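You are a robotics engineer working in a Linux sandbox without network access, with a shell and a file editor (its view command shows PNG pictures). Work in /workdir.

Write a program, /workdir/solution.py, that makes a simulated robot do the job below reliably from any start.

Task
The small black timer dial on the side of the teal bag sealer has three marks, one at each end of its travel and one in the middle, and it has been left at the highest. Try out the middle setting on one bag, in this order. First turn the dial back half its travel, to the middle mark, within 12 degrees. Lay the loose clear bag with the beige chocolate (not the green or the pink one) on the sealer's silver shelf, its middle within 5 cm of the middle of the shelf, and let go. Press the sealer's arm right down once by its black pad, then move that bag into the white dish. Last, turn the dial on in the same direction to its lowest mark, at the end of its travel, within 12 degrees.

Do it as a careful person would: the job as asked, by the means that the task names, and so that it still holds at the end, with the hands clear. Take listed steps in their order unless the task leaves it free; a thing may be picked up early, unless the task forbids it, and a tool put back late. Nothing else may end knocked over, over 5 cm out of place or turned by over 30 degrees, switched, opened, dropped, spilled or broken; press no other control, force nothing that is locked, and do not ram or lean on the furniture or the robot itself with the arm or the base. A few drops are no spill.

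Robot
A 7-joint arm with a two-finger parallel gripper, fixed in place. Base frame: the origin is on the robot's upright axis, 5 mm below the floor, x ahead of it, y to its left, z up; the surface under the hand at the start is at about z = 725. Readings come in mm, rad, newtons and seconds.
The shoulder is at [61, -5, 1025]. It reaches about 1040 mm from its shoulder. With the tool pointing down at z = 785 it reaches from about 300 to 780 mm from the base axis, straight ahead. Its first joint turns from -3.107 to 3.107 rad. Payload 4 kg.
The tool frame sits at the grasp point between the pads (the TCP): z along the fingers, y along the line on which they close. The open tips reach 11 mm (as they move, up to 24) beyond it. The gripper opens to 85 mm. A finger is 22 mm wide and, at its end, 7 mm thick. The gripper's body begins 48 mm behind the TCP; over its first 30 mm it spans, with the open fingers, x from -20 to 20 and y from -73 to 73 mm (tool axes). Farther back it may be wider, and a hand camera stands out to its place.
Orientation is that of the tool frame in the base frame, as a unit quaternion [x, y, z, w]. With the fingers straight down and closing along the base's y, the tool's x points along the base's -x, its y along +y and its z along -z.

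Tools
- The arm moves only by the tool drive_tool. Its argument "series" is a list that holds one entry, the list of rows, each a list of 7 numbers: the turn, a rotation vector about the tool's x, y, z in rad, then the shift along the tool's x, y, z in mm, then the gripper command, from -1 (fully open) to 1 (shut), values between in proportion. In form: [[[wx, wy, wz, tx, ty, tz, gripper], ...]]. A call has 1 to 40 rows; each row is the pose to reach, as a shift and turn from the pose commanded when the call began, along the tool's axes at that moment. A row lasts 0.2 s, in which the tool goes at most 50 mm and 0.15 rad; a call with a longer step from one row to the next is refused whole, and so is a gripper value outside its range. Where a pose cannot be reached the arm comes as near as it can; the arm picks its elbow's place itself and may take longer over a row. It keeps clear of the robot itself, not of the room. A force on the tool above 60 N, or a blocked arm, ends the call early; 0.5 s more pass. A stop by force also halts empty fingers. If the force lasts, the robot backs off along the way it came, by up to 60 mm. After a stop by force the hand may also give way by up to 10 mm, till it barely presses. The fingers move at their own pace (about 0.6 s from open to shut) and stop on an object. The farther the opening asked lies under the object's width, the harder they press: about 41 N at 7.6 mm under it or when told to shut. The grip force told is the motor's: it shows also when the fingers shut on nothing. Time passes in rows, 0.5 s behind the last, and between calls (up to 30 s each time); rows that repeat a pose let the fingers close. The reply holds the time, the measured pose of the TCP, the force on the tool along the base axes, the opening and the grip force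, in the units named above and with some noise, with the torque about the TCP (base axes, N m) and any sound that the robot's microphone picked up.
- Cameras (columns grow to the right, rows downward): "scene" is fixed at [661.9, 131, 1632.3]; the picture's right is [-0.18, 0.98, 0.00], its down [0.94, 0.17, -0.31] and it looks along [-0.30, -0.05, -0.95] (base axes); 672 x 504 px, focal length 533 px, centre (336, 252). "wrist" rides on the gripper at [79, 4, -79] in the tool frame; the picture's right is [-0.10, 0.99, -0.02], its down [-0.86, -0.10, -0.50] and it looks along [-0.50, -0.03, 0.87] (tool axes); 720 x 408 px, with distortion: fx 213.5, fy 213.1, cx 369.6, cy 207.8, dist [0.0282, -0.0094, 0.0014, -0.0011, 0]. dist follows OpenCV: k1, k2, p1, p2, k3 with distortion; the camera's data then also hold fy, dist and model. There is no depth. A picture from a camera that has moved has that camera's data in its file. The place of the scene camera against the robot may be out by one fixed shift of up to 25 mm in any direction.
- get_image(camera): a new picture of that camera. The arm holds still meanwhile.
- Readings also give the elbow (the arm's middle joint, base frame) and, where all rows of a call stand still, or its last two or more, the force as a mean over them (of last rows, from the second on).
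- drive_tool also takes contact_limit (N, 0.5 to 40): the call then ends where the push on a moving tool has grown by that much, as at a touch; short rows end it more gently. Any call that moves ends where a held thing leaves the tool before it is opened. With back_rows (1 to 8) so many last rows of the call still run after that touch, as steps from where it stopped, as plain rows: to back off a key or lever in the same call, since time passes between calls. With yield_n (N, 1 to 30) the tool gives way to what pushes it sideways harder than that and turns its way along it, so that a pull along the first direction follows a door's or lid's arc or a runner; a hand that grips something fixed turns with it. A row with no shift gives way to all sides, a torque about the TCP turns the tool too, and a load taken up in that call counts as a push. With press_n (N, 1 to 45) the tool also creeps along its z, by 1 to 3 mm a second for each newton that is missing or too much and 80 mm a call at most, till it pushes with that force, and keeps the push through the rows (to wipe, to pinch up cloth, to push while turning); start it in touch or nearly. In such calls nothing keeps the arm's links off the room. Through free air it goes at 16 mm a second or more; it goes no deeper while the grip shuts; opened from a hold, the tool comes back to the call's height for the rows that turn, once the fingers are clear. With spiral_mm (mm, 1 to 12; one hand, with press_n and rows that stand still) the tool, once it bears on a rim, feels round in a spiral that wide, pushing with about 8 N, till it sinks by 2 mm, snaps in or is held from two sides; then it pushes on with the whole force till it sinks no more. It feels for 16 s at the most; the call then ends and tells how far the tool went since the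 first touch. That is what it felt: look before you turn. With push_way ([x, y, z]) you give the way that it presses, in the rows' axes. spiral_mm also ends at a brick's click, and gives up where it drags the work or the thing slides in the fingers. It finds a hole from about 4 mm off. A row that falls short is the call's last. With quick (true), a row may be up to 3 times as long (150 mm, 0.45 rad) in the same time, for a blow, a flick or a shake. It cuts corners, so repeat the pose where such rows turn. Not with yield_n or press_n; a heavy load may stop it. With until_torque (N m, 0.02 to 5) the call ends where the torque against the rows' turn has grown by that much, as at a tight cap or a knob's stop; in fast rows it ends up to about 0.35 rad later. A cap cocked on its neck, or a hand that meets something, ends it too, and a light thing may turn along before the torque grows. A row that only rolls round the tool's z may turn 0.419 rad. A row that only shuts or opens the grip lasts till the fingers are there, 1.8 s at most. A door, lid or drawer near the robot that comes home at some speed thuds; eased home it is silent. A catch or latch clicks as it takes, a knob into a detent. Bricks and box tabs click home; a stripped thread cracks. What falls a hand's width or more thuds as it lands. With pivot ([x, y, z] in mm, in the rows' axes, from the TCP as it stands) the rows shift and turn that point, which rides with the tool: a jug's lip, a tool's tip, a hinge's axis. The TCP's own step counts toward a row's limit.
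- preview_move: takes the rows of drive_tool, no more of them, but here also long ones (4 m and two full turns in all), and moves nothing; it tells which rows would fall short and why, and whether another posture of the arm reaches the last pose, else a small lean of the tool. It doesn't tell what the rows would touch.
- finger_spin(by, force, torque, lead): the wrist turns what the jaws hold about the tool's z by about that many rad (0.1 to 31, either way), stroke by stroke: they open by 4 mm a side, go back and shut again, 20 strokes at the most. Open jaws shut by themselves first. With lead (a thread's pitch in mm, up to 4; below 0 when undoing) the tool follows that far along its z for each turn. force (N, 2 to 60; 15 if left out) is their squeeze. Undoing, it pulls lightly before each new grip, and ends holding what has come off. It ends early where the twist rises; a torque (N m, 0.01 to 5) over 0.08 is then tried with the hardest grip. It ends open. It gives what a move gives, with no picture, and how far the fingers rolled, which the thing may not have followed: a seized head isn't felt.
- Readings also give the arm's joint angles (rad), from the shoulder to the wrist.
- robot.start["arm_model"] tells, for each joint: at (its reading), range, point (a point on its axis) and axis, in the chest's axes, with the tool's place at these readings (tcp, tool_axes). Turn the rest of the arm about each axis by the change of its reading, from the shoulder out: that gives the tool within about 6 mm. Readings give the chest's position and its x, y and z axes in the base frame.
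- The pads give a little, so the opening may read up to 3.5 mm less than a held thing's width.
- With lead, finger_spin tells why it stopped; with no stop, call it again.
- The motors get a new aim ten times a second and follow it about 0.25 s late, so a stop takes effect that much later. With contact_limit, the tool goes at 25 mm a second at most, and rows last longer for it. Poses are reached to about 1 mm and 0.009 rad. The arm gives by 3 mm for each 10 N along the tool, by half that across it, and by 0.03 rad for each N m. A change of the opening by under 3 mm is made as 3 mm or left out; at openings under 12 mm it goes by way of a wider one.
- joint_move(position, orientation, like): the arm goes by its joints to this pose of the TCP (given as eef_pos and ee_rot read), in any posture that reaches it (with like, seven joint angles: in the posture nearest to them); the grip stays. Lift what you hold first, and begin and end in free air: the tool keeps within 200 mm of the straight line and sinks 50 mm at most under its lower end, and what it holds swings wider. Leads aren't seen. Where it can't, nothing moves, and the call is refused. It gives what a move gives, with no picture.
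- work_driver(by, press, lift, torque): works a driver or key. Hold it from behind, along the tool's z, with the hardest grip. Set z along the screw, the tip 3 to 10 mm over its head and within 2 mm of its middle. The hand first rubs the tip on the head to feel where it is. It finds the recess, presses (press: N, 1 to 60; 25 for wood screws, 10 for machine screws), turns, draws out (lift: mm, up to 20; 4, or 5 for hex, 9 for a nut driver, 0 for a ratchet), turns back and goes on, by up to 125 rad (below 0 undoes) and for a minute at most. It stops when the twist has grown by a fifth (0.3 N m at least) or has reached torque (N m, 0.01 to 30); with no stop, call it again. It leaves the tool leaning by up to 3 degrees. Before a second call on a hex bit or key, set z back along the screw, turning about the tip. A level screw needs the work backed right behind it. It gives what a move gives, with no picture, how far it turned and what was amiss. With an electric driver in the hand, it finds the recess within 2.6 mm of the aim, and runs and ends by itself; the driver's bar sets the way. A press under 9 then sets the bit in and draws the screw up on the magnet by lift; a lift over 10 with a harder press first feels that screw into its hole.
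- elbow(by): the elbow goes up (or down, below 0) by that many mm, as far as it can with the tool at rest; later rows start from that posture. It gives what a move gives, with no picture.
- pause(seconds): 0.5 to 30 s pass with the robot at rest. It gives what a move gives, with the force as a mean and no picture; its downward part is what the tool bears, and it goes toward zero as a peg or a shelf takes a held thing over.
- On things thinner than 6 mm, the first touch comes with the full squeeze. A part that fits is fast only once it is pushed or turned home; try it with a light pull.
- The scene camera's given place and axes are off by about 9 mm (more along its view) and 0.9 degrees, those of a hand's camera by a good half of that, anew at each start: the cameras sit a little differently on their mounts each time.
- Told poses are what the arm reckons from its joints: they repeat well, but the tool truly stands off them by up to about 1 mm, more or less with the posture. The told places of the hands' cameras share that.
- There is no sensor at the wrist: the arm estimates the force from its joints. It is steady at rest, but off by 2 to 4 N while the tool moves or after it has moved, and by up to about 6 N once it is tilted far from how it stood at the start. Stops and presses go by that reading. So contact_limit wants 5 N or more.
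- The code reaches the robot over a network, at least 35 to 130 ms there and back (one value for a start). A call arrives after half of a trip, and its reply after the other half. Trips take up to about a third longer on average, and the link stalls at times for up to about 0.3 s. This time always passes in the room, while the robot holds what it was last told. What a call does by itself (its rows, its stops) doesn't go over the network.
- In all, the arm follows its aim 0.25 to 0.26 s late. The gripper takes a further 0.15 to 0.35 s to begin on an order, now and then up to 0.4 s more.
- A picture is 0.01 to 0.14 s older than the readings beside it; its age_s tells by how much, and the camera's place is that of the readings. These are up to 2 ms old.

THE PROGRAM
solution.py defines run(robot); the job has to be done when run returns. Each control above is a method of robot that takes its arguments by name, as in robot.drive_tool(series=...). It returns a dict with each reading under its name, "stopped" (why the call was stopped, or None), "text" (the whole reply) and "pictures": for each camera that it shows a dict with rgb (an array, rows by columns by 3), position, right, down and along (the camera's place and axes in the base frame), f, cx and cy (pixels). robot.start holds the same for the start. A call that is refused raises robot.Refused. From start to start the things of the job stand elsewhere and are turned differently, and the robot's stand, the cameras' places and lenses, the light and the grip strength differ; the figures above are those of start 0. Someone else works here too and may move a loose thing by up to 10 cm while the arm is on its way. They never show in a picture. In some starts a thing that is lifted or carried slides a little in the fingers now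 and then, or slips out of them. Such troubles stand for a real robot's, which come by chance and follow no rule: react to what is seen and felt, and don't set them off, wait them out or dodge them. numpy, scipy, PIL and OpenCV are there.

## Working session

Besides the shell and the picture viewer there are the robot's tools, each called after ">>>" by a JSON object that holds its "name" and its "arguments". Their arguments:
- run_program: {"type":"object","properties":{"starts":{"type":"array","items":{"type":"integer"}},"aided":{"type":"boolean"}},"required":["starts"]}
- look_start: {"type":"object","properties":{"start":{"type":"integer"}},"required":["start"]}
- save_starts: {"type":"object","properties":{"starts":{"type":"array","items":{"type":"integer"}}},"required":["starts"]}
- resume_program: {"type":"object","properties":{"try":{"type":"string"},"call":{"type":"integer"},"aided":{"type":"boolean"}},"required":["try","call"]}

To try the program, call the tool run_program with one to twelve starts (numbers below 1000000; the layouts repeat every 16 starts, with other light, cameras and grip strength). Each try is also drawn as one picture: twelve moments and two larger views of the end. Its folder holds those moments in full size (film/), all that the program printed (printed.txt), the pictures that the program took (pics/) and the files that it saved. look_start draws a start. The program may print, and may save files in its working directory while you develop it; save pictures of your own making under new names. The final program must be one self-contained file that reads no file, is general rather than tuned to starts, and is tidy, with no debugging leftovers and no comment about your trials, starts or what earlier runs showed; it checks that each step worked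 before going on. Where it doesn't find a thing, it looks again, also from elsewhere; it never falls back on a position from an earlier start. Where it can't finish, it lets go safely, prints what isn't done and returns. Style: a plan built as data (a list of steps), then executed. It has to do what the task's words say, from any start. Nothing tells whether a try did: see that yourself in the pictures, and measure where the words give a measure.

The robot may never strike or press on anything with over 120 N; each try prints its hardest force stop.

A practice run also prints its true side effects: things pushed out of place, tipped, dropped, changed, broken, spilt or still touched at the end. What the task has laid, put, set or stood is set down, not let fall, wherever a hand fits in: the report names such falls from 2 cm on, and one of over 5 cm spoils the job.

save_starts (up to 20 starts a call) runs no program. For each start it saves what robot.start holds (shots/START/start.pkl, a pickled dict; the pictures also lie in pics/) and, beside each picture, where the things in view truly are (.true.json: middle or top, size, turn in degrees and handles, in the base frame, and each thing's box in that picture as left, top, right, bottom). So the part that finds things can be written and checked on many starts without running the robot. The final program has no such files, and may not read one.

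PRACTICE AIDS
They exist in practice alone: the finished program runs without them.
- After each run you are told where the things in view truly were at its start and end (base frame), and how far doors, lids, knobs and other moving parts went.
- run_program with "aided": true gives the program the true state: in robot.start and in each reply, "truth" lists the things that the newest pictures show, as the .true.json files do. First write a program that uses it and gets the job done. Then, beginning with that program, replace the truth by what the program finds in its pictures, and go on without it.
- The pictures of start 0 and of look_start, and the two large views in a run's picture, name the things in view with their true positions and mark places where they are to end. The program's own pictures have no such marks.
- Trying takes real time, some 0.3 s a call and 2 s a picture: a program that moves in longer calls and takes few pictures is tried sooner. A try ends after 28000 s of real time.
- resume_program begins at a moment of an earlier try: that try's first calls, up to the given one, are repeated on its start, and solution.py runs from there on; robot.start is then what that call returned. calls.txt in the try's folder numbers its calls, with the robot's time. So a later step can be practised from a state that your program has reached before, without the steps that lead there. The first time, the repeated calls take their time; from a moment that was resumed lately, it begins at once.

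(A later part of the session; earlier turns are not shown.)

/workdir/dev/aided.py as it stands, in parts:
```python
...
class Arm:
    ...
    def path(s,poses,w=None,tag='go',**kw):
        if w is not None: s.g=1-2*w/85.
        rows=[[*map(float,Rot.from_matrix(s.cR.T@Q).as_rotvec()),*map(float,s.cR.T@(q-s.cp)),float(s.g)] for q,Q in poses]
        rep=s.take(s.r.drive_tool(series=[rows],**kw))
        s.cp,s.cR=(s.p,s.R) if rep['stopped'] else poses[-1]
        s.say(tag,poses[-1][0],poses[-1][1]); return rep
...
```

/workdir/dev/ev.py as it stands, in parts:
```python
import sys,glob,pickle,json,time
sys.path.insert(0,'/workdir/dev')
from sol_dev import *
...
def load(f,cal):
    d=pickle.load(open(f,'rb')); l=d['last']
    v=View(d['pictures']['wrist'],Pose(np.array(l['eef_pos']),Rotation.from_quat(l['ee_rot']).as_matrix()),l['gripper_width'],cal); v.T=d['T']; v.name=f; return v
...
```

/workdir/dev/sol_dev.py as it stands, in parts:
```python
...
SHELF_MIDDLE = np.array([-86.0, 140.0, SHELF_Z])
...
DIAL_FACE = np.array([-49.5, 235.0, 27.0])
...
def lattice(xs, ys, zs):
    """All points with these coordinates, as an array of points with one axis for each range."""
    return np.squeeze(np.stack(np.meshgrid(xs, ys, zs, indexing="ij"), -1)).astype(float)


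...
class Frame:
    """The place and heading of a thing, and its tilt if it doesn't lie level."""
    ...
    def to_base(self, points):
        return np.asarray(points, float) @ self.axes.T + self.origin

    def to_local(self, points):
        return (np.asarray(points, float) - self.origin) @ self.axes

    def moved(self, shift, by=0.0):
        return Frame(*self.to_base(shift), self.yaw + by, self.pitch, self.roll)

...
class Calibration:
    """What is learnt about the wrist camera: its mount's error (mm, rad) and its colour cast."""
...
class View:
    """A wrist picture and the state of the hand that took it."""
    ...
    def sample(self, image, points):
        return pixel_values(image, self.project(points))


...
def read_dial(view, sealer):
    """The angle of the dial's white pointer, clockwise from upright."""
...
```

>>> {"name": "run_program", "arguments": {"starts": [2008,2009,2010,2011,2012,2013,2014,2015], "aided": false}}

```text
start 2008: the program ran to its end; ended at 192 s after 142 calls; force stops 0; side effects: none; picture: runs/020_start2008/film.png
truly, at the start (base frame, mm): sealer timer dial middle [630.0, 323.0, 749.0], turned to 50.0 degrees (shut -50.0, open 50.0); filled almond bag middle [441.0, 368.0, 726.0], turned -66.0 degrees; sealer shelf top [636.0, 228.0, 777.0], turned -84.0 degrees; sealer arm middle [681.0, 232.0, 850.0], turned to -20.0 degrees (shut -20.0, open 0.0); white dish top [403.0, 201.0, 726.0], turned 68.0 degrees; cash box lid middle [445.0, -41.0, 808.0], turned to -0.0 degrees (shut 0.0, open 110.0); cash box key middle [381.0, -42.0, 808.0], turned to 0.0 degrees (shut 90.0, open 0.0); cash box middle [447.0, -41.0, 757.0], turned -92.0 degrees; white serving dish middle [403.0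, 201.0, 733.0], turned 68.0 degrees; pen middle [646.0, -66.0, 727.0], turned -38.0 degrees
truly, at the end (base frame, mm): sealer timer dial middle [630.0, 323.0, 749.0], turned to -46.6 degrees (shut -50.0, open 50.0); filled almond bag middle [405.0, 201.0, 730.0], turned -112.0 degrees; sealer shelf top [636.0, 228.0, 777.0], turned -84.0 degrees; sealer arm middle [681.0, 232.0, 850.0], turned to -20.0 degrees (shut -20.0, open 0.0); white dish top [403.0, 201.0, 726.0], turned 68.0 degrees; white serving dish middle [403.0, 201.0, 733.0], turned 68.0 degrees; print key middle [530.0, 487.0, 764.0], slid to -0.0 (shut 0.0, open 3.0); clear key middle [563.0, 477.0, 764.0], slid to -0.0 (shut 0.0, open 3.0); cake key middle [595.0, 481.0, 764.0], slid to -0.0 (shut 0.0, open 3.0); pouch key middle [560.0, 512.0, 764.0], slid to -0.0 (shut 0.0, open 3.0); bag sealer middle [638.0, 219.0, 768.0], turned -84.0 degrees; stick key middle [591.0, 515.0, 764.0], slid to -0.0 (shut 0.0, open 3.0); tin key middle [556.0, 547.0, 764.0], slid to -0.0 (shut 0.0, open 3.0); bar key middle [588.0, 550.0, 764.0], slid to -0.0 (shut 0.0, open 3.0); till middle [609.0, 557.0, 766.0], turned -84.0 degrees; cash box lid middle [445.0, -41.0, 808.0], turned to -0.0 degrees (shut 0.0, open 110.0)
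truly, parts that move: sealer timer dial turns from -50 (shut) to 50 (open) degrees: 50 at the start, -46.6 to 50 on the way, -46.6 at the end; sealer arm turns from -20 (shut) to 0 (open) degrees: -20 at the start, -20 to -0.5 on the way, -20 at the end; cash box lid turns from 0 (shut) to 110 (open) degrees: -0 at the start, -0 to -0 on the way, -0 at the end; cash box key turns from 90 (shut) to 0 (open) degrees: 0 at the start, 0 to 0 on the way, 0 at the end; print key slides from 0 (shut) to 3 (open) mm: -0 at the start, -0 to -0 on the way, -0 at the end; clear key slides from 0 (shut) to 3 (open) mm: -0 at the start, -0 to -0 on the way, -0 at the end; pouch key slides from 0 (shut) to 3 (open) mm: -0 at the start, -0 to -0 on the way, -0 at the end; cake key slides from 0 (shut) to 3 (open) mm: -0 at the start, -0 to -0 on the way, -0 at the end
While trying to lay the bag on the shelf: the bag does not show where it was looked for
All steps are done.

start 2009: the program ran to its end; ended at 206 s after 141 calls; force stops 0; side effects: none; picture: runs/020_start2009/film.png
truly, at the start (base frame, mm): sealer timer dial middle [641.0, 360.0, 741.0], turned to 50.0 degrees (shut -50.0, open 50.0); filled almond bag middle [303.0, 378.0, 719.0], turned 106.0 degrees; sealer shelf top [647.0, 265.0, 769.0], turned -84.0 degrees; sealer arm middle [693.0, 269.0, 843.0], turned to -20.0 degrees (shut -20.0, open 0.0); white dish top [412.0, 240.0, 718.0], turned -69.0 degrees; white serving dish middle [412.0, 240.0, 725.0], turned -69.0 degrees; cash box lid middle [424.0, -8.0, 801.0], turned to -0.0 degrees (shut 0.0, open 110.0); bag sealer middle [649.0, 255.0, 760.0], turned -84.0 degrees; cash box key middle [366.0, -33.0, 801.0],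 turned to 0.0 degrees (shut 90.0, open 0.0); clear key middle [572.0, 513.0, 757.0], slid to -0.0 (shut 0.0, open 3.0); print key middle [539.0, 523.0, 757.0], slid to -0.0 (shut 0.0, open 3.0)
truly, at the end (base frame, mm): sealer timer dial middle [641.0, 360.0, 741.0], turned to -48.1 degrees (shut -50.0, open 50.0); filled almond bag middle [413.0, 238.0, 723.0], turned -69.0 degrees; sealer shelf top [647.0, 265.0, 769.0], turned -84.0 degrees; sealer arm middle [693.0, 269.0, 843.0], turned to -20.0 degrees (shut -20.0, open 0.0); white dish top [412.0, 240.0, 718.0], turned -69.0 degrees; white serving dish middle [412.0, 240.0, 725.0], turned -69.0 degrees; print key middle [539.0, 523.0, 757.0], slid to -0.0 (shut 0.0, open 3.0); clear key middle [572.0, 513.0, 757.0], slid to -0.0 (shut 0.0, open 3.0); bag sealer middle [649.0, 255.0, 760.0], turned -84.0 degrees; cake key middle [604.0, 517.0, 757.0], slid to -0.0 (shut 0.0, open 3.0); pouch key middle [569.0, 548.0, 757.0], slid to -0.0 (shut 0.0, open 3.0); stick key middle [600.0, 552.0, 757.0], slid to -0.0 (shut 0.0, open 3.0); cash box lid middle [424.0, -8.0, 801.0], turned to -0.0 degrees (shut 0.0, open 110.0); tin key middle [565.0, 583.0, 757.0], slid to -0.0 (shut 0.0, open 3.0); bar key middle [597.0, 586.0, 757.0], slid to -0.0 (shut 0.0, open 3.0); filled matcha bag middle [332.0, 535.0, 719.0], turned -52.0 degrees
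truly, parts that move: sealer timer dial turns from -50 (shut) to 50 (open) degrees: 50 at the start, -48.1 to 50 on the way, -48.1 at the end; sealer arm turns from -20 (shut) to 0 (open) degrees: -20 at the start, -20 to -0.5 on the way, -20 at the end; cash box lid turns from 0 (shut) to 110 (open) degrees: -0 at the start, -0 to -0 on the way, -0 at the end; cash box key turns from 90 (shut) to 0 (open) degrees: 0 at the start, 0 to 0 on the way, 0 at the end; clear key slides from 0 (shut) to 3 (open) mm: -0 at the start, -0 to -0 on the way, -0 at the end; print key slides from 0 (shut) to 3 (open) mm: -0 at the start, -0 to -0 on the way, -0 at the end; pouch key slides from 0 (shut) to 3 (open) mm: -0 at the start, -0 to -0 on the way, -0 at the end; cake key slides from 0 (shut) to 3 (open) mm: -0 at the start, -0 to -0 on the way, -0 at the end
All steps are done.

start 2010: the program ran to its end; ended at 178 s after 127 calls; force stops 0; side effects: none; picture: runs/020_start2010/film.png
truly, at the start (base frame, mm): sealer timer dial middle [620.0, 333.0, 750.0], turned to 50.0 degrees (shut -50.0, open 50.0); filled almond bag middle [256.0, 393.0, 727.0], turned -103.0 degrees; sealer shelf top [628.0, 238.0, 778.0], turned -83.0 degrees; sealer arm middle [673.0, 243.0, 852.0], turned to -20.0 degrees (shut -20.0, open 0.0); white dish top [402.0, 224.0, 727.0], turned -161.0 degrees; white serving dish middle [402.0, 224.0, 734.0], turned -161.0 degrees
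truly, at the end (base frame, mm): sealer timer dial middle [620.0, 333.0, 750.0], turned to -48.1 degrees (shut -50.0, open 50.0); filled almond bag middle [399.0, 222.0, 731.0], turned -162.0 degrees; sealer shelf top [628.0, 238.0, 778.0], turned -83.0 degrees; sealer arm middle [674.0, 243.0, 852.0], turned to -20.0 degrees (shut -20.0, open 0.0); white dish top [402.0, 224.0, 727.0], turned -161.0 degrees; white serving dish middle [402.0, 224.0, 734.0], turned -161.0 degrees; print key middle [516.0, 495.0, 765.0], slid to -0.0 (shut 0.0, open 3.0); clear key middle [549.0, 486.0, 765.0], slid to -0.0 (shut 0.0, open 3.0); cake key middle [581.0, 490.0, 765.0], slid to -0.0 (shut 0.0, open 3.0); bag sealer middle [630.0, 229.0, 769.0], turned -83.0 degrees; pouch key middle [545.0, 520.0, 765.0], slid to -0.0 (shut 0.0, open 3.0); stick key middle [577.0, 524.0, 765.0], slid to -0.0 (shut 0.0, open 3.0); tin key middle [541.0, 555.0, 765.0], slid to -0.0 (shut 0.0, open 3.0); bar key middle [573.0, 559.0, 765.0], slid to -0.0 (shut 0.0, open 3.0); cash box lid middle [435.0, -25.0, 809.0], turned to -0.0 degrees (shut 0.0, open 110.0); till middle [594.0, 567.0, 767.0], turned -83.0 degrees
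truly, parts that move: sealer timer dial turns from -50 (shut) to 50 (open) degrees: 50 at the start, -48.1 to 50 on the way, -48.1 at the end; sealer arm turns from -20 (shut) to 0 (open) degrees: -20 at the start, -20 to -0.5 on the way, -20 at the end; cash box lid turns from 0 (shut) to 110 (open) degrees: -0 at the start, -0 to -0 on the way, -0 at the end; cash box key turns from 90 (shut) to 0 (open) degrees: 0 at the start, 0 to 0 on the way, 0 at the end; print key slides from 0 (shut) to 3 (open) mm: -0 at the start, -0 to -0 on the way, -0 at the end; clear key slides from 0 (shut) to 3 (open) mm: -0 at the start, -0 to -0 on the way, -0 at the end; pouch key slides from 0 (shut) to 3 (open) mm: -0 at the start, -0 to -0 on the way, -0 at the end; cake key slides from 0 (shut) to 3 (open) mm: -0 at the start, -0 to -0 on the way, -0 at the end
All steps are done.

start 2011: the program ran to its end; ended at 208 s after 126 calls; force stops 0; side effects: none; picture: runs/020_start2011/film.png
truly, at the start (base frame, mm): sealer timer dial middle [666.0, 278.0, 748.0], turned to 50.0 degrees (shut -50.0, open 50.0); filled almond bag middle [469.0, 328.0, 726.0], turned 22.0 degrees; sealer shelf top [671.0, 183.0, 776.0], turned -84.0 degrees; sealer arm middle [717.0, 187.0, 850.0], turned to -20.0 degrees (shut -20.0, open 0.0); white dish top [336.0, 197.0, 725.0], turned -1.0 degrees; white serving dish middle [336.0, 197.0, 732.0], turned -1.0 degrees
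truly, at the end (base frame, mm): sealer timer dial middle [666.0, 277.0, 748.0], turned to -47.5 degrees (shut -50.0, open 50.0); filled almond bag middle [337.0, 196.0, 730.0], turned 179.0 degrees; sealer shelf top [671.0, 183.0, 776.0], turned -84.0 degrees; sealer arm middle [717.0, 187.0, 850.0], turned to -20.0 degrees (shut -20.0, open 0.0); white dish top [336.0, 197.0, 725.0], turned -1.0 degrees; print key middle [564.0, 441.0, 764.0], slid to -0.0 (shut 0.0, open 3.0); clear key middle [597.0, 431.0, 764.0], slid to -0.0 (shut 0.0, open 3.0); cake key middle [629.0, 435.0, 764.0], slid to -0.0 (shut 0.0, open 3.0); pouch key middle [594.0, 466.0, 764.0], slid to -0.0 (shut 0.0, open 3.0); stick key middle [626.0, 469.0, 764.0], slid to -0.0 (shut 0.0, open 3.0); white serving dish middle [336.0, 197.0, 732.0], turned -1.0 degrees; tin key middle [590.0, 501.0, 764.0], slid to -0.0 (shut 0.0, open 3.0); bar key middle [622.0, 504.0, 764.0], slid to -0.0 (shut 0.0, open 3.0); filled matcha bag middle [370.0, 471.0, 726.0], turned -94.0 degrees; till middle [644.0, 512.0, 765.0], turned -84.0 degrees; bag sealer middle [673.0, 173.0, 767.0], turned -84.0 degrees
truly, parts that move: sealer timer dial turns from -50 (shut) to 50 (open) degrees: 50 at the start, -47.5 to 50 on the way, -47.5 at the end; sealer arm turns from -20 (shut) to 0 (open) degrees: -20 at the start, -20 to -0.5 on the way, -20 at the end; cash box key turns from 90 (shut) to 0 (open) degrees: 0 at the start, 0 to 0 on the way, 0 at the end; cash box lid turns from 0 (shut) to 110 (open) degrees: -0 at the start, -0 to -0 on the way, -0 at the end; print key slides from 0 (shut) to 3 (open) mm: -0 at the start, -0 to -0 on the way, -0 at the end; clear key slides from 0 (shut) to 3 (open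) mm: -0 at the start, -0 to -0 on the way, -0 at the end; pouch key slides from 0 (shut) to 3 (open) mm: -0 at the start, -0 to -0 on the way, -0 at the end; tin key slides from 0 (shut) to 3 (open) mm: -0 at the start, -0 to -0 on the way, -0 at the end
All steps are done.

start 2012: the program ran to its end; ended at 175 s after 125 calls; force stops 0; side effects: none; picture: runs/020_start2012/film.png
truly, at the start (base frame, mm): sealer timer dial middle [698.0, 220.0, 751.0], turned to 50.0 degrees (shut -50.0, open 50.0); filled almond bag middle [365.0, 335.0, 728.0], turned -115.0 degrees; sealer shelf top [696.0, 125.0, 779.0], turned -89.0 degrees; sealer arm middle [742.0, 125.0, 853.0], turned to -20.0 degrees (shut -20.0, open 0.0); white dish top [433.0, 166.0, 728.0], turned -77.0 degrees; white serving dish middle [433.0, 166.0, 735.0], turned -77.0 degrees; print key middle [612.0, 392.0, 767.0], slid to -0.0 (shut 0.0, open 3.0); clear key middle [644.0, 380.0, 767.0], slid to -0.0 (shut 0.0, open 3.0); filled matcha bag middle [408.0, 425.0, 728.0], turned -104.0 degrees; pouch key middle [643.0, 415.0, 767.0], slid to -0.0 (shut 0.0, open 3.0); cake key middle [676.0, 380.0, 767.0], slid to -0.0 (shut 0.0, open 3.0); tin key middle [643.0, 450.0, 767.0], slid to -0.0 (shut 0.0, open 3.0); stick key middle [675.0, 415.0, 767.0], slid to -0.0 (shut 0.0, open 3.0); bar key middle [675.0, 450.0, 767.0], slid to -0.0 (shut 0.0, open 3.0); till middle [697.0, 455.0, 768.0], turned -89.0 degrees
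truly, at the end (base frame, mm): sealer timer dial middle [698.0, 220.0, 751.0], turned to -49.2 degrees (shut -50.0, open 50.0); filled almond bag middle [435.0, 164.0, 732.0], turned -77.0 degrees; sealer shelf top [696.0, 125.0, 779.0], turned -89.0 degrees; sealer arm middle [742.0, 125.0, 853.0], turned to -20.0 degrees (shut -20.0, open 0.0); white dish top [433.0, 166.0, 728.0], turned -77.0 degrees; print key middle [612.0, 392.0, 767.0], slid to -0.0 (shut 0.0, open 3.0); clear key middle [644.0, 380.0, 767.0], slid to -0.0 (shut 0.0, open 3.0); pouch key middle [643.0, 415.0, 767.0], slid to -0.0 (shut 0.0, open 3.0); white serving dish middle [433.0, 166.0, 735.0], turned -77.0 degrees; filled matcha bag middle [408.0, 425.0, 728.0], turned -104.0 degrees; cake key middle [676.0, 380.0, 767.0], slid to -0.0 (shut 0.0, open 3.0); tin key middle [643.0, 450.0, 767.0], slid to -0.0 (shut 0.0, open 3.0); stick key middle [675.0, 415.0, 767.0], slid to -0.0 (shut 0.0, open 3.0); bar key middle [675.0, 450.0, 767.0], slid to -0.0 (shut 0.0, open 3.0); till middle [697.0, 455.0, 768.0], turned -89.0 degrees; bag sealer middle [697.0, 115.0, 770.0], turned -89.0 degrees
truly, parts that move: sealer timer dial turns from -50 (shut) to 50 (open) degrees: 50 at the start, -49.2 to 50 on the way, -49.2 at the end; sealer arm turns from -20 (shut) to 0 (open) degrees: -20 at the start, -20 to -0.5 on the way, -20 at the end; print key slides from 0 (shut) to 3 (open) mm: -0 at the start, -0 to -0 on the way, -0 at the end; clear key slides from 0 (shut) to 3 (open) mm: -0 at the start, -0 to -0 on the way, -0 at the end; pouch key slides from 0 (shut) to 3 (open) mm: -0 at the start, -0 to -0 on the way, -0 at the end; cake key slides from 0 (shut) to 3 (open) mm: -0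 at the start, -0 to -0 on the way, -0 at the end; tin key slides from 0 (shut) to 3 (open) mm: -0 at the start, -0 to -0 on the way, -0 at the end; stick key slides from 0 (shut) to 3 (open) mm: -0 at the start, -0 to -0 on the way, -0 at the end
All steps are done.

start 2013: the program ran to its end; ended at 205 s after 127 calls; force stops 0; side effects: none; picture: runs/020_start2013/film.png
truly, at the start (base frame, mm): sealer timer dial middle [683.0, 234.0, 750.0], turned to 50.0 degrees (shut -50.0, open 50.0); filled almond bag middle [368.0, 344.0, 728.0], turned 128.0 degrees; sealer shelf top [670.0, 140.0, 778.0], turned -95.0 degrees; sealer arm middle [716.0, 135.0, 852.0], turned to -20.0 degrees (shut -20.0, open 0.0); white dish top [391.0, 150.0, 727.0], turned -94.0 degrees; cash box key middle [418.0, -78.0, 809.0], turned to 0.0 degrees (shut 90.0, open 0.0); cash box lid middle [482.0, -75.0, 810.0], turned to -0.0 degrees (shut 0.0, open 110.0); cash box middle [484.0, -75.0, 758.0], turned -90.0 degrees
truly, at the end (base frame, mm): sealer timer dial middle [683.0, 234.0, 750.0], turned to -48.7 degrees (shut -50.0, open 50.0); filled almond bag middle [392.0, 147.0, 732.0], turned -94.0 degrees; sealer shelf top [670.0, 140.0, 778.0], turned -95.0 degrees; sealer arm middle [716.0, 135.0, 852.0], turned to -20.0 degrees (shut -20.0, open 0.0); white dish top [391.0, 150.0, 727.0], turned -94.0 degrees; print key middle [615.0, 414.0, 766.0], slid to -0.0 (shut 0.0, open 3.0); clear key middle [645.0, 398.0, 766.0], slid to -0.0 (shut 0.0, open 3.0); pouch key middle [648.0, 433.0, 766.0], slid to -0.0 (shut 0.0, open 3.0); white serving dish middle [391.0, 150.0, 734.0], turned -94.0 degrees; stick key middle [680.0,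 430.0, 766.0], slid to -0.0 (shut 0.0, open 3.0); tin key middle [652.0, 468.0, 766.0], slid to -0.0 (shut 0.0, open 3.0); filled matcha bag middle [432.0, 484.0, 728.0], turned -118.0 degrees; bar key middle [683.0, 465.0, 766.0], slid to -0.0 (shut 0.0, open 3.0); till middle [706.0, 468.0, 767.0], turned -95.0 degrees; bag sealer middle [670.0, 130.0, 769.0], turned -95.0 degrees; cash box lid middle [482.0, -75.0, 810.0], turned to -0.0 degrees (shut 0.0, open 110.0)
truly, parts that move: sealer timer dial turns from -50 (shut) to 50 (open) degrees: 50 at the start, -48.7 to 50 on the way, -48.7 at the end; sealer arm turns from -20 (shut) to 0 (open) degrees: -20 at the start, -20 to -0.5 on the way, -20 at the end; cash box key turns from 90 (shut) to 0 (open) degrees: 0 at the start, 0 to 0 on the way, 0 at the end; cash box lid turns from 0 (shut) to 110 (open) degrees: -0 at the start, -0 to -0 on the way, -0 at the end; print key slides from 0 (shut) to 3 (open) mm: -0 at the start, -0 to -0 on the way, -0 at the end; clear key slides from 0 (shut) to 3 (open) mm: -0 at the start, -0 to -0 on the way, -0 at the end; pouch key slides from 0 (shut) to 3 (open) mm: -0 at the start, -0 to -0 on the way, -0 at the end; tin key slides from 0 (shut) to 3 (open) mm: -0 at the start, -0 to -0 on the way, -0 at the end
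All steps are done.

start 2014: the program ran to its end; ended at 189 s after 126 calls; force stops 0; side effects: none; picture: runs/020_start2014/film.png
truly, at the start (base frame, mm): sealer timer dial middle [616.0, 250.0, 756.0], turned to 50.0 degrees (shut -50.0, open 50.0); filled almond bag middle [333.0, 372.0, 734.0], turned -96.0 degrees; sealer shelf top [617.0, 155.0, 784.0], turned -87.0 degrees; sealer arm middle [663.0, 156.0, 858.0], turned to -20.0 degrees (shut -20.0, open 0.0); white dish top [400.0, 188.0, 733.0], turned -164.0 degrees; cash box lid middle [412.0, -105.0, 816.0], turned to -0.0 degrees (shut 0.0, open 110.0); cash box key middle [349.0, -102.0, 815.0], turned to 0.0 degrees (shut 90.0, open 0.0); cash box middle [415.0, -105.0, 764.0], turned -95.0 degrees; pen middle [634.0, -107.0, 734.0], turned -15.0 degrees
truly, at the end (base frame, mm): sealer timer dial middle [616.0, 250.0, 756.0], turned to -47.4 degrees (shut -50.0, open 50.0); filled almond bag middle [402.0, 188.0, 738.0], turned -164.0 degrees; sealer shelf top [617.0, 155.0, 784.0], turned -87.0 degrees; sealer arm middle [663.0, 156.0, 858.0], turned to -20.0 degrees (shut -20.0, open 0.0); white dish top [400.0, 188.0, 733.0], turned -164.0 degrees; print key middle [524.0, 418.0, 772.0], slid to -0.0 (shut 0.0, open 3.0); clear key middle [556.0, 407.0, 772.0], slid to -0.0 (shut 0.0, open 3.0); cake key middle [588.0, 408.0, 772.0], slid to -0.0 (shut 0.0, open 3.0); pouch key middle [555.0, 442.0, 772.0], slid to -0.0 (shut 0.0, open 3.0); stick key middle [587.0, 443.0, 772.0], slid to -0.0 (shut 0.0, open 3.0); tin key middle [553.0, 477.0, 772.0], slid to -0.0 (shut 0.0, open 3.0); white serving dish middle [400.0, 188.0, 740.0], turned -164.0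 degrees; bar key middle [585.0, 478.0, 772.0], slid to -0.0 (shut 0.0, open 3.0); till middle [607.0, 484.0, 773.0], turned -87.0 degrees; bag sealer middle [618.0, 145.0, 775.0], turned -87.0 degrees; filled matcha bag middle [329.0, 456.0, 734.0], turned -82.0 degrees
truly, parts that move: sealer timer dial turns from -50 (shut) to 50 (open) degrees: 50 at the start, -47.4 to 50 on the way, -47.4 at the end; sealer arm turns from -20 (shut) to 0 (open) degrees: -20 at the start, -20 to -0.5 on the way, -20 at the end; cash box lid turns from 0 (shut) to 110 (open) degrees: -0 at the start, -0 to -0 on the way, -0 at the end; cash box key turns from 90 (shut) to 0 (open) degrees: 0 at the start, 0 to 0 on the way, 0 at the end; print key slides from 0 (shut) to 3 (open) mm: -0 at the start, -0 to -0 on the way, -0 at the end; clear key slides from 0 (shut) to 3 (open) mm: -0 at the start, -0 to -0 on the way, -0 at the end; cake key slides from 0 (shut) to 3 (open) mm: -0 at the start, -0 to -0 on the way, -0 at the end; pouch key slides from 0 (shut) to 3 (open) mm: -0 at the start, -0 to -0 on the way, -0 at the end
All steps are done.

start 2015: the program ran to its end; ended at 199 s after 127 calls; force stops 0; side effects: none; picture: runs/020_start2015/film.png
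truly, at the start (base frame, mm): sealer timer dial middle [683.0, 163.0, 751.0], turned to 50.0 degrees (shut -50.0, open 50.0); filled almond bag middle [416.0, 311.0, 729.0], turned 89.0 degrees; sealer shelf top [672.0, 68.0, 779.0], turned -94.0 degrees; sealer arm middle [718.0, 65.0, 853.0], turned to -20.0 degrees (shut -20.0, open 0.0); white dish top [446.0, 112.0, 728.0], turned -177.0 degrees; cash box key middle [444.0, -77.0, 810.0], turned to 0.0 degrees (shut 90.0, open 0.0); cash box lid middle [474.0, -134.0, 811.0], turned to -0.0 degrees (shut 0.0, open 110.0); cash box middle [475.0, -136.0, 759.0], turned -156.0 degrees; white serving dish middle [446.0, 112.0, 735.0], turned -177.0 degrees; bag sealer middle [672.0, 58.0, 770.0], turned -94.0 degrees
truly, at the end (base frame, mm): sealer timer dial middle [683.0, 163.0, 751.0], turned to -47.5 degrees (shut -50.0, open 50.0); filled almond bag middle [448.0, 110.0, 733.0], turned -177.0 degrees; sealer shelf top [672.0, 68.0, 779.0], turned -94.0 degrees; sealer arm middle [718.0, 65.0, 853.0], turned to -20.0 degrees (shut -20.0, open 0.0); white dish top [446.0, 112.0, 728.0], turned -177.0 degrees; print key middle [611.0, 341.0, 767.0], slid to -0.0 (shut 0.0, open 3.0); clear key middle [642.0, 326.0, 767.0], slid to -0.0 (shut 0.0, open 3.0); pouch key middle [645.0, 361.0, 767.0], slid to -0.0 (shut 0.0, open 3.0); filled matcha bag middle [412.0, 393.0, 729.0], turned -92.0 degrees; tin key middle [647.0, 396.0, 767.0], slid to -0.0 (shut 0.0, open 3.0); cake key middle [674.0, 324.0, 767.0], slid to -0.0 (shut 0.0, open 3.0); stick key middle [677.0, 359.0, 767.0], slid to -0.0 (shut 0.0, open 3.0); bar key middle [679.0, 394.0, 767.0], slid to -0.0 (shut 0.0, open 3.0); white serving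 dish middle [446.0, 112.0, 735.0], turned -177.0 degrees; till middle [701.0, 397.0, 768.0], turned -94.0 degrees; till paper cover middle [772.0, 447.0, 797.0], turned to -0.0 degrees (shut 0.0, open 105.0)
truly, parts that move: sealer timer dial turns from -50 (shut) to 50 (open) degrees: 50 at the start, -47.5 to 50 on the way, -47.5 at the end; sealer arm turns from -20 (shut) to 0 (open) degrees: -20 at the start, -20 to -0.5 on the way, -20 at the end; cash box key turns from 90 (shut) to 0 (open) degrees: 0 at the start, 0 to 0 on the way, 0 at the end; cash box lid turns from 0 (shut) to 110 (open) degrees: -0 at the start, -0 to -0 on the way, -0 at the end; print key slides from 0 (shut) to 3 (open) mm: -0 at the start, -0 to -0 on the way, -0 at the end; clear key slides from 0 (shut) to 3 (open) mm: -0 at the start, -0 to -0 on the way, -0 at the end; pouch key slides from 0 (shut) to 3 (open) mm: -0 at the start, -0 to -0 on the way, -0 at the end; cake key slides from 0 (shut) to 3 (open) mm: -0 at the start, -0 to -0 on the way, -0 at the end
All steps are done.
```

View /workdir/runs/019_start2005/film.png

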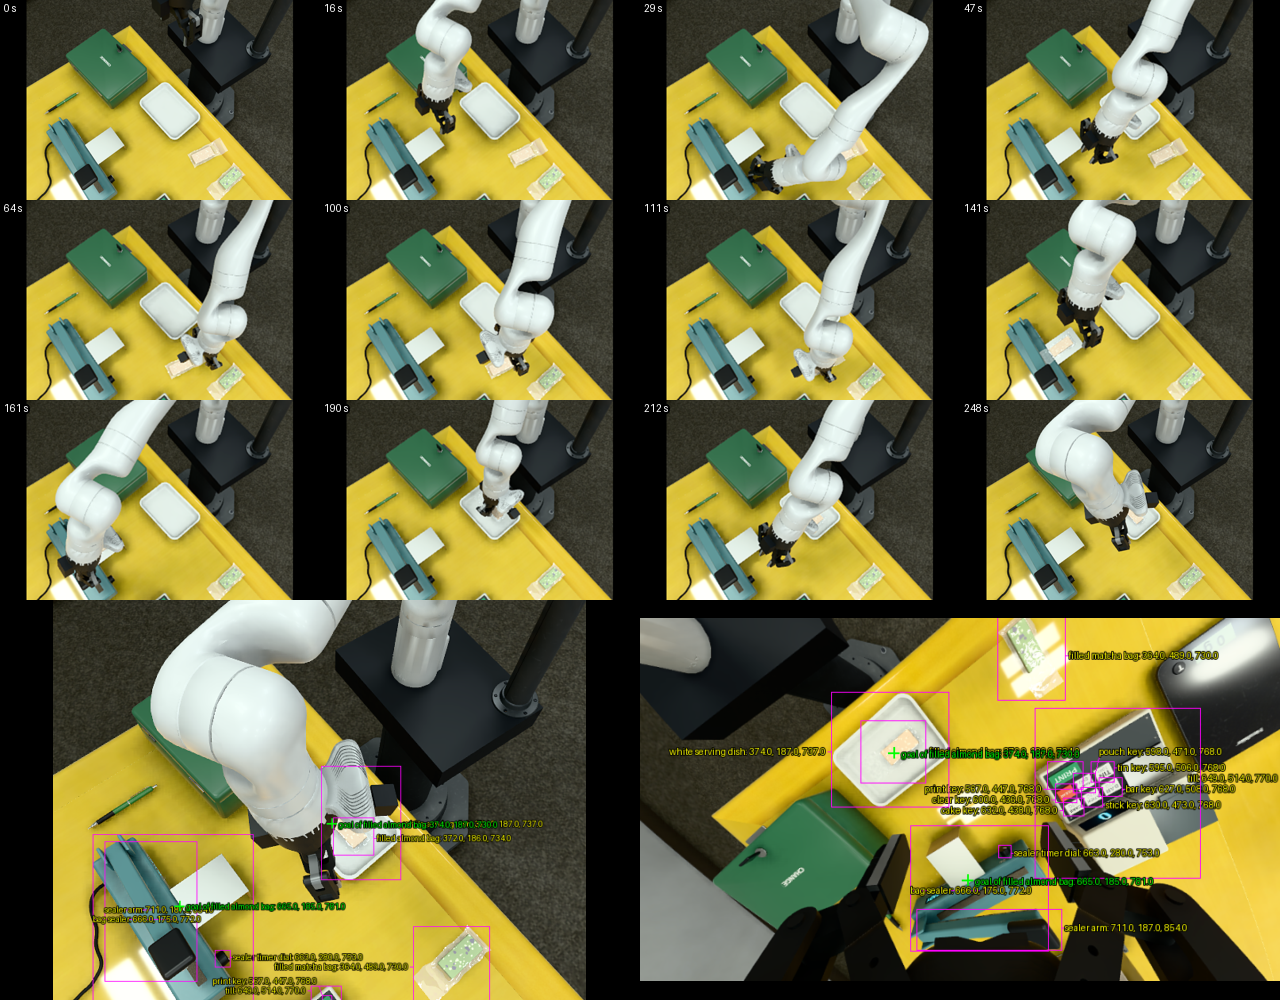

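```bash
cd /workdir && ls runs/019_start2005 runs/019_start2005/pics | head -40; ls runs/019_start2005/pics | wc -l; head -12 runs/019_start2005/calls.txt | cut -c1-150; cat $(ls runs/019_start2005/pics/*wrist.json | sed -n 3p) | head -c 700
```

```text
runs/019_start2005:
calls.txt
film
film.png
pics
printed.txt
solution.py

runs/019_start2005/pics:
000_scene.json
000_scene.png
000_wrist.json
000_wrist.png
003_wrist.json
003_wrist.png
006_wrist.json
006_wrist.png
008_wrist.json
008_wrist.png
011_wrist.json
011_wrist.png
013_wrist.json
013_wrist.png
016_wrist.json
016_wrist.png
020_wrist.json
020_wrist.png
031_wrist.json
031_wrist.png
040_wrist.json
040_wrist.png
045_wrist.json
045_wrist.png
050_wrist.json
050_wrist.png
059_wrist.json
059_wrist.png
061_wrist.json
061_wrist.png
063_wrist.json
66
1 1.3 s drive_tool
2 2.8 s joint_move
3 3.0 s get_image
4 5.2 s joint_move
5 5.3 s get_image
6 7.6 s joint_move
7 7.7 s get_image
8 10.8 s drive_tool
9 10.9 s get_image
10 12.2 s drive_tool
11 12.3 s get_image
12 15.9 s joint_move
{"position": [292.1, 318.4, 1134.1], "right": [-0.2439, 0.9696, -0.0159], "down": [0.9311, 0.2387, 0.2761], "along": [0.2716, 0.0525, -0.961], "f": 216.0, "cx": 365.0, "cy": 197.6, "fy": 216.4, "dist": [0.0612, -0.0147, 0.0006, -0.0006, 0], "model": "radial", "age_s": 0.028}
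```

```bash
cd /workdir && cat > dev/midcheck.py <<'E'
import sys,glob,json,numpy as np,cv2
sys.path.insert(0,'/workdir/dev'); from sol_final import *
SH={0:(659,55,-97),1:(703,68,-93),2:(671,227,-86),3:(626,175,-85),4:(666,79,-97),5:(665,185,-86),6:(630,68,-95),7:(668,165,-88),8:(636,228,-84),9:(647,265,-84),10:(628,238,-83),11:(671,183,-84),12:(696,125,-89),13:(670,140,-95),14:(617,155,-87),15:(672,68,-94)}
Z=dict(a.split('=') for a in sys.argv[2:]); tiles=[]
for s,z in Z.items():
    d=sorted(glob.glob(f'/workdir/runs/*_start{s}'))[-1]; x,y,yaw=SH[int(s)%16]
    S=Frame(x,y,float(z)-4,yaw+90).moved([46,-140,-55])   # true "shelf top" is its inner end
    V=[]
    for j in sorted(glob.glob(d+'/pics/*wrist.json')):
        p=json.load(open(j)); p['rgb']=cv2.imread(j[:-4]+'png'); p['position']=np.array(p['position'])
        V.append(View(p,None,85,Calibration(np.zeros(6),np.ones(3))))
    near=[i for i,v in enumerate(V) if np.linalg.norm(v.picture['position']-S.to_base(DIAL_FACE))<165 and S.to_local(v.picture['position'])[1]>205 and abs(S.to_local(v.picture['position'])[1]-240)<25 and v.picture['along'][2]>-.7]
    gap=np.argmax(np.diff(near)); mid=near[gap]
    st=np.linspace(-22,22,150); face=lattice(0,-st,-st).transpose(1,0,2)
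    a=np.uint8(np.clip(255*(V[mid].sample(V[mid].rgb,S.to_base(DIAL_FACE+face))/255)**.7,0,255)).copy()
    look=[i for i in range(mid+1,near[gap+1]) if np.linalg.norm(V[i].picture['position']-V[4].picture['position'])<8][0]
    st=np.linspace(-85,85,150); b=np.uint8(V[look].sample(V[look].rgb,S.to_base(SHELF_MIDDLE+[20,0,5]+lattice(-st,-st,0)))).copy()
    cv2.putText(a,s,(2,12),0,.45,(0,255,255),1); tiles.append(np.hstack([a,b]))
    print(s,read_dial(V[mid],S) if 0 else '',end='')
while len(tiles)%4: tiles.append(tiles[0]*0)
cv2.imwrite(sys.argv[1],np.vstack([np.hstack(tiles[i:i+4]) for i in range(0,len(tiles),4)]))
E
python3 dev/midcheck.py dev/mid1.png 2000=780 2001=771 2002=766 2003=782 2004=768 2005=781 2006=772 2007=776 2008=777 2009=769 2010=778 2011=776 2012=779 2013=778 2014=784 2015=779
```

```text
2000 2001 2002 2003 2004 2005 2006 2007 2008 2009 2010 2011 2012 Traceback (most recent call last):
  File "/workdir/dev/midcheck.py", line 13, in <module>
    gap=np.argmax(np.diff(near)); mid=near[gap]
    return _wrapfunc(a, 'argmax', axis=axis, out=out, **kwds)
    return bound(*args, **kwds)
ValueError: attempt to get argmax of an empty sequence
```

View /workdir/dev/mid1.png

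```text
The path /workdir/dev/mid1.png does not exist. Please provide a valid path.
```

```bash
cd /workdir && python3 - <<'E'
import re
s=open('dev/midcheck.py').read()
a=s.index("    near=["); b=s.index("    gap=")
s=s[:a]+"""    P=np.array([v.picture['position'] for v in V]); A=np.array([v.picture['along'] for v in V])
    near=[i for i in range(7,len(V)) if np.linalg.norm(P[i]-P[7])<8 and A[i]@A[7]>.99]
"""+s[b:]
s=s.replace("read_dial(V[mid],S) if 0 else ''","''")
open('dev/midcheck.py','w').write(s)
E
python3 dev/midcheck.py dev/mid1.png 2000=780 2001=771 2002=766 2003=782 2004=768 2005=781 2006=772 2007=776 2008=777 2009=769 2010=778 2011=776 2012=779 2013=778 2014=784 2015=779
```

```text
2000 2001 2002 2003 2004 2005 2006 2007 2008 2009 2010 2011 2012 2013 2014 2015 
```

View /workdir/dev/mid1.png

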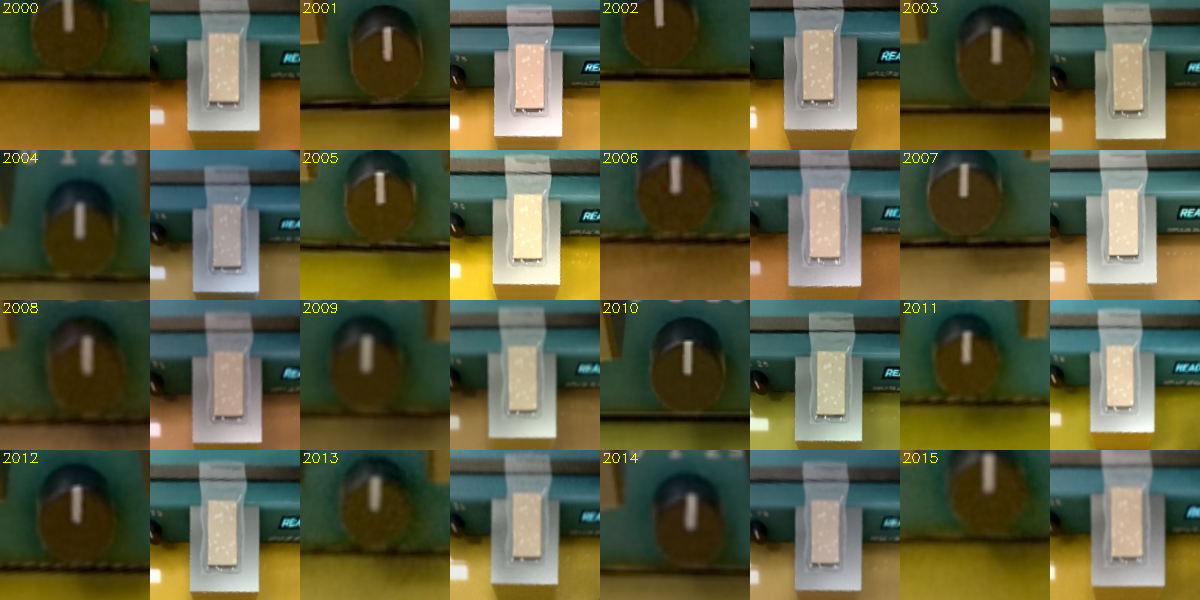

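```bash
cd /workdir && cat > dev/t30.py <<'E'
import sys,glob,json,numpy as np,cv2
sys.path.insert(0,'/workdir/dev'); from sol_final import *
def load(s):
    d=sorted(glob.glob(f'/workdir/runs/*_start{s}'))[-1]; V=[]
    for j in sorted(glob.glob(d+'/pics/*wrist.json')):
        p=json.load(open(j)); p['rgb']=cv2.imread(j[:-4]+'png'); p['position']=np.array(p['position']); p['n']=j[-14:-11]
        V.append(View(p,None,85,Calibration(np.zeros(6),np.ones(3))))
    return V,np.array([v.picture['position'] for v in V])
rows=[]
for s,(x,y,z,yaw) in {2009:(647,265,769,-84),2003:(626,175,782,-85)}.items():
    S=Frame(x,y,z-4,yaw+90).moved([46,-140,-55]); V,P=load(s); T=[]
    for i in range(7,len(V)):
        if np.linalg.norm(P[i]-P[7])<8:
            st=np.linspace(-25,25,150); a=np.uint8(V[i].sample(V[i].rgb,S.to_base(DIAL_FACE+lattice(0,-st,-st).transpose(1,0,2)))).copy()
            cv2.putText(a,f"{s} {V[i].picture['n']}",(2,145),0,.45,(0,255,255),1); T.append(a)
    rows.append(np.hstack(T+[T[0]*0]*(8-len(T))))
T=[]
for s in (2005,2007,2008):
    V,P=load(s)
    for i in [i for i in range(len(V)) if np.linalg.norm((P[i]-P[2])[:2])<8][:2]:
        st=np.linspace(-150,150,200); a=np.uint8(V[i].sample(V[i].rgb,np.array([390,360,730])+lattice(-st,-st,0))).copy()
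        cv2.putText(a,f"{s} {V[i].picture['n']}",(2,12),0,.45,(0,0,255),1); T.append(a)
rows.append(np.hstack(T)); cv2.imwrite('dev/t30.png',np.vstack(rows))
E
python3 dev/t30.py
```

```text
(no output)
```

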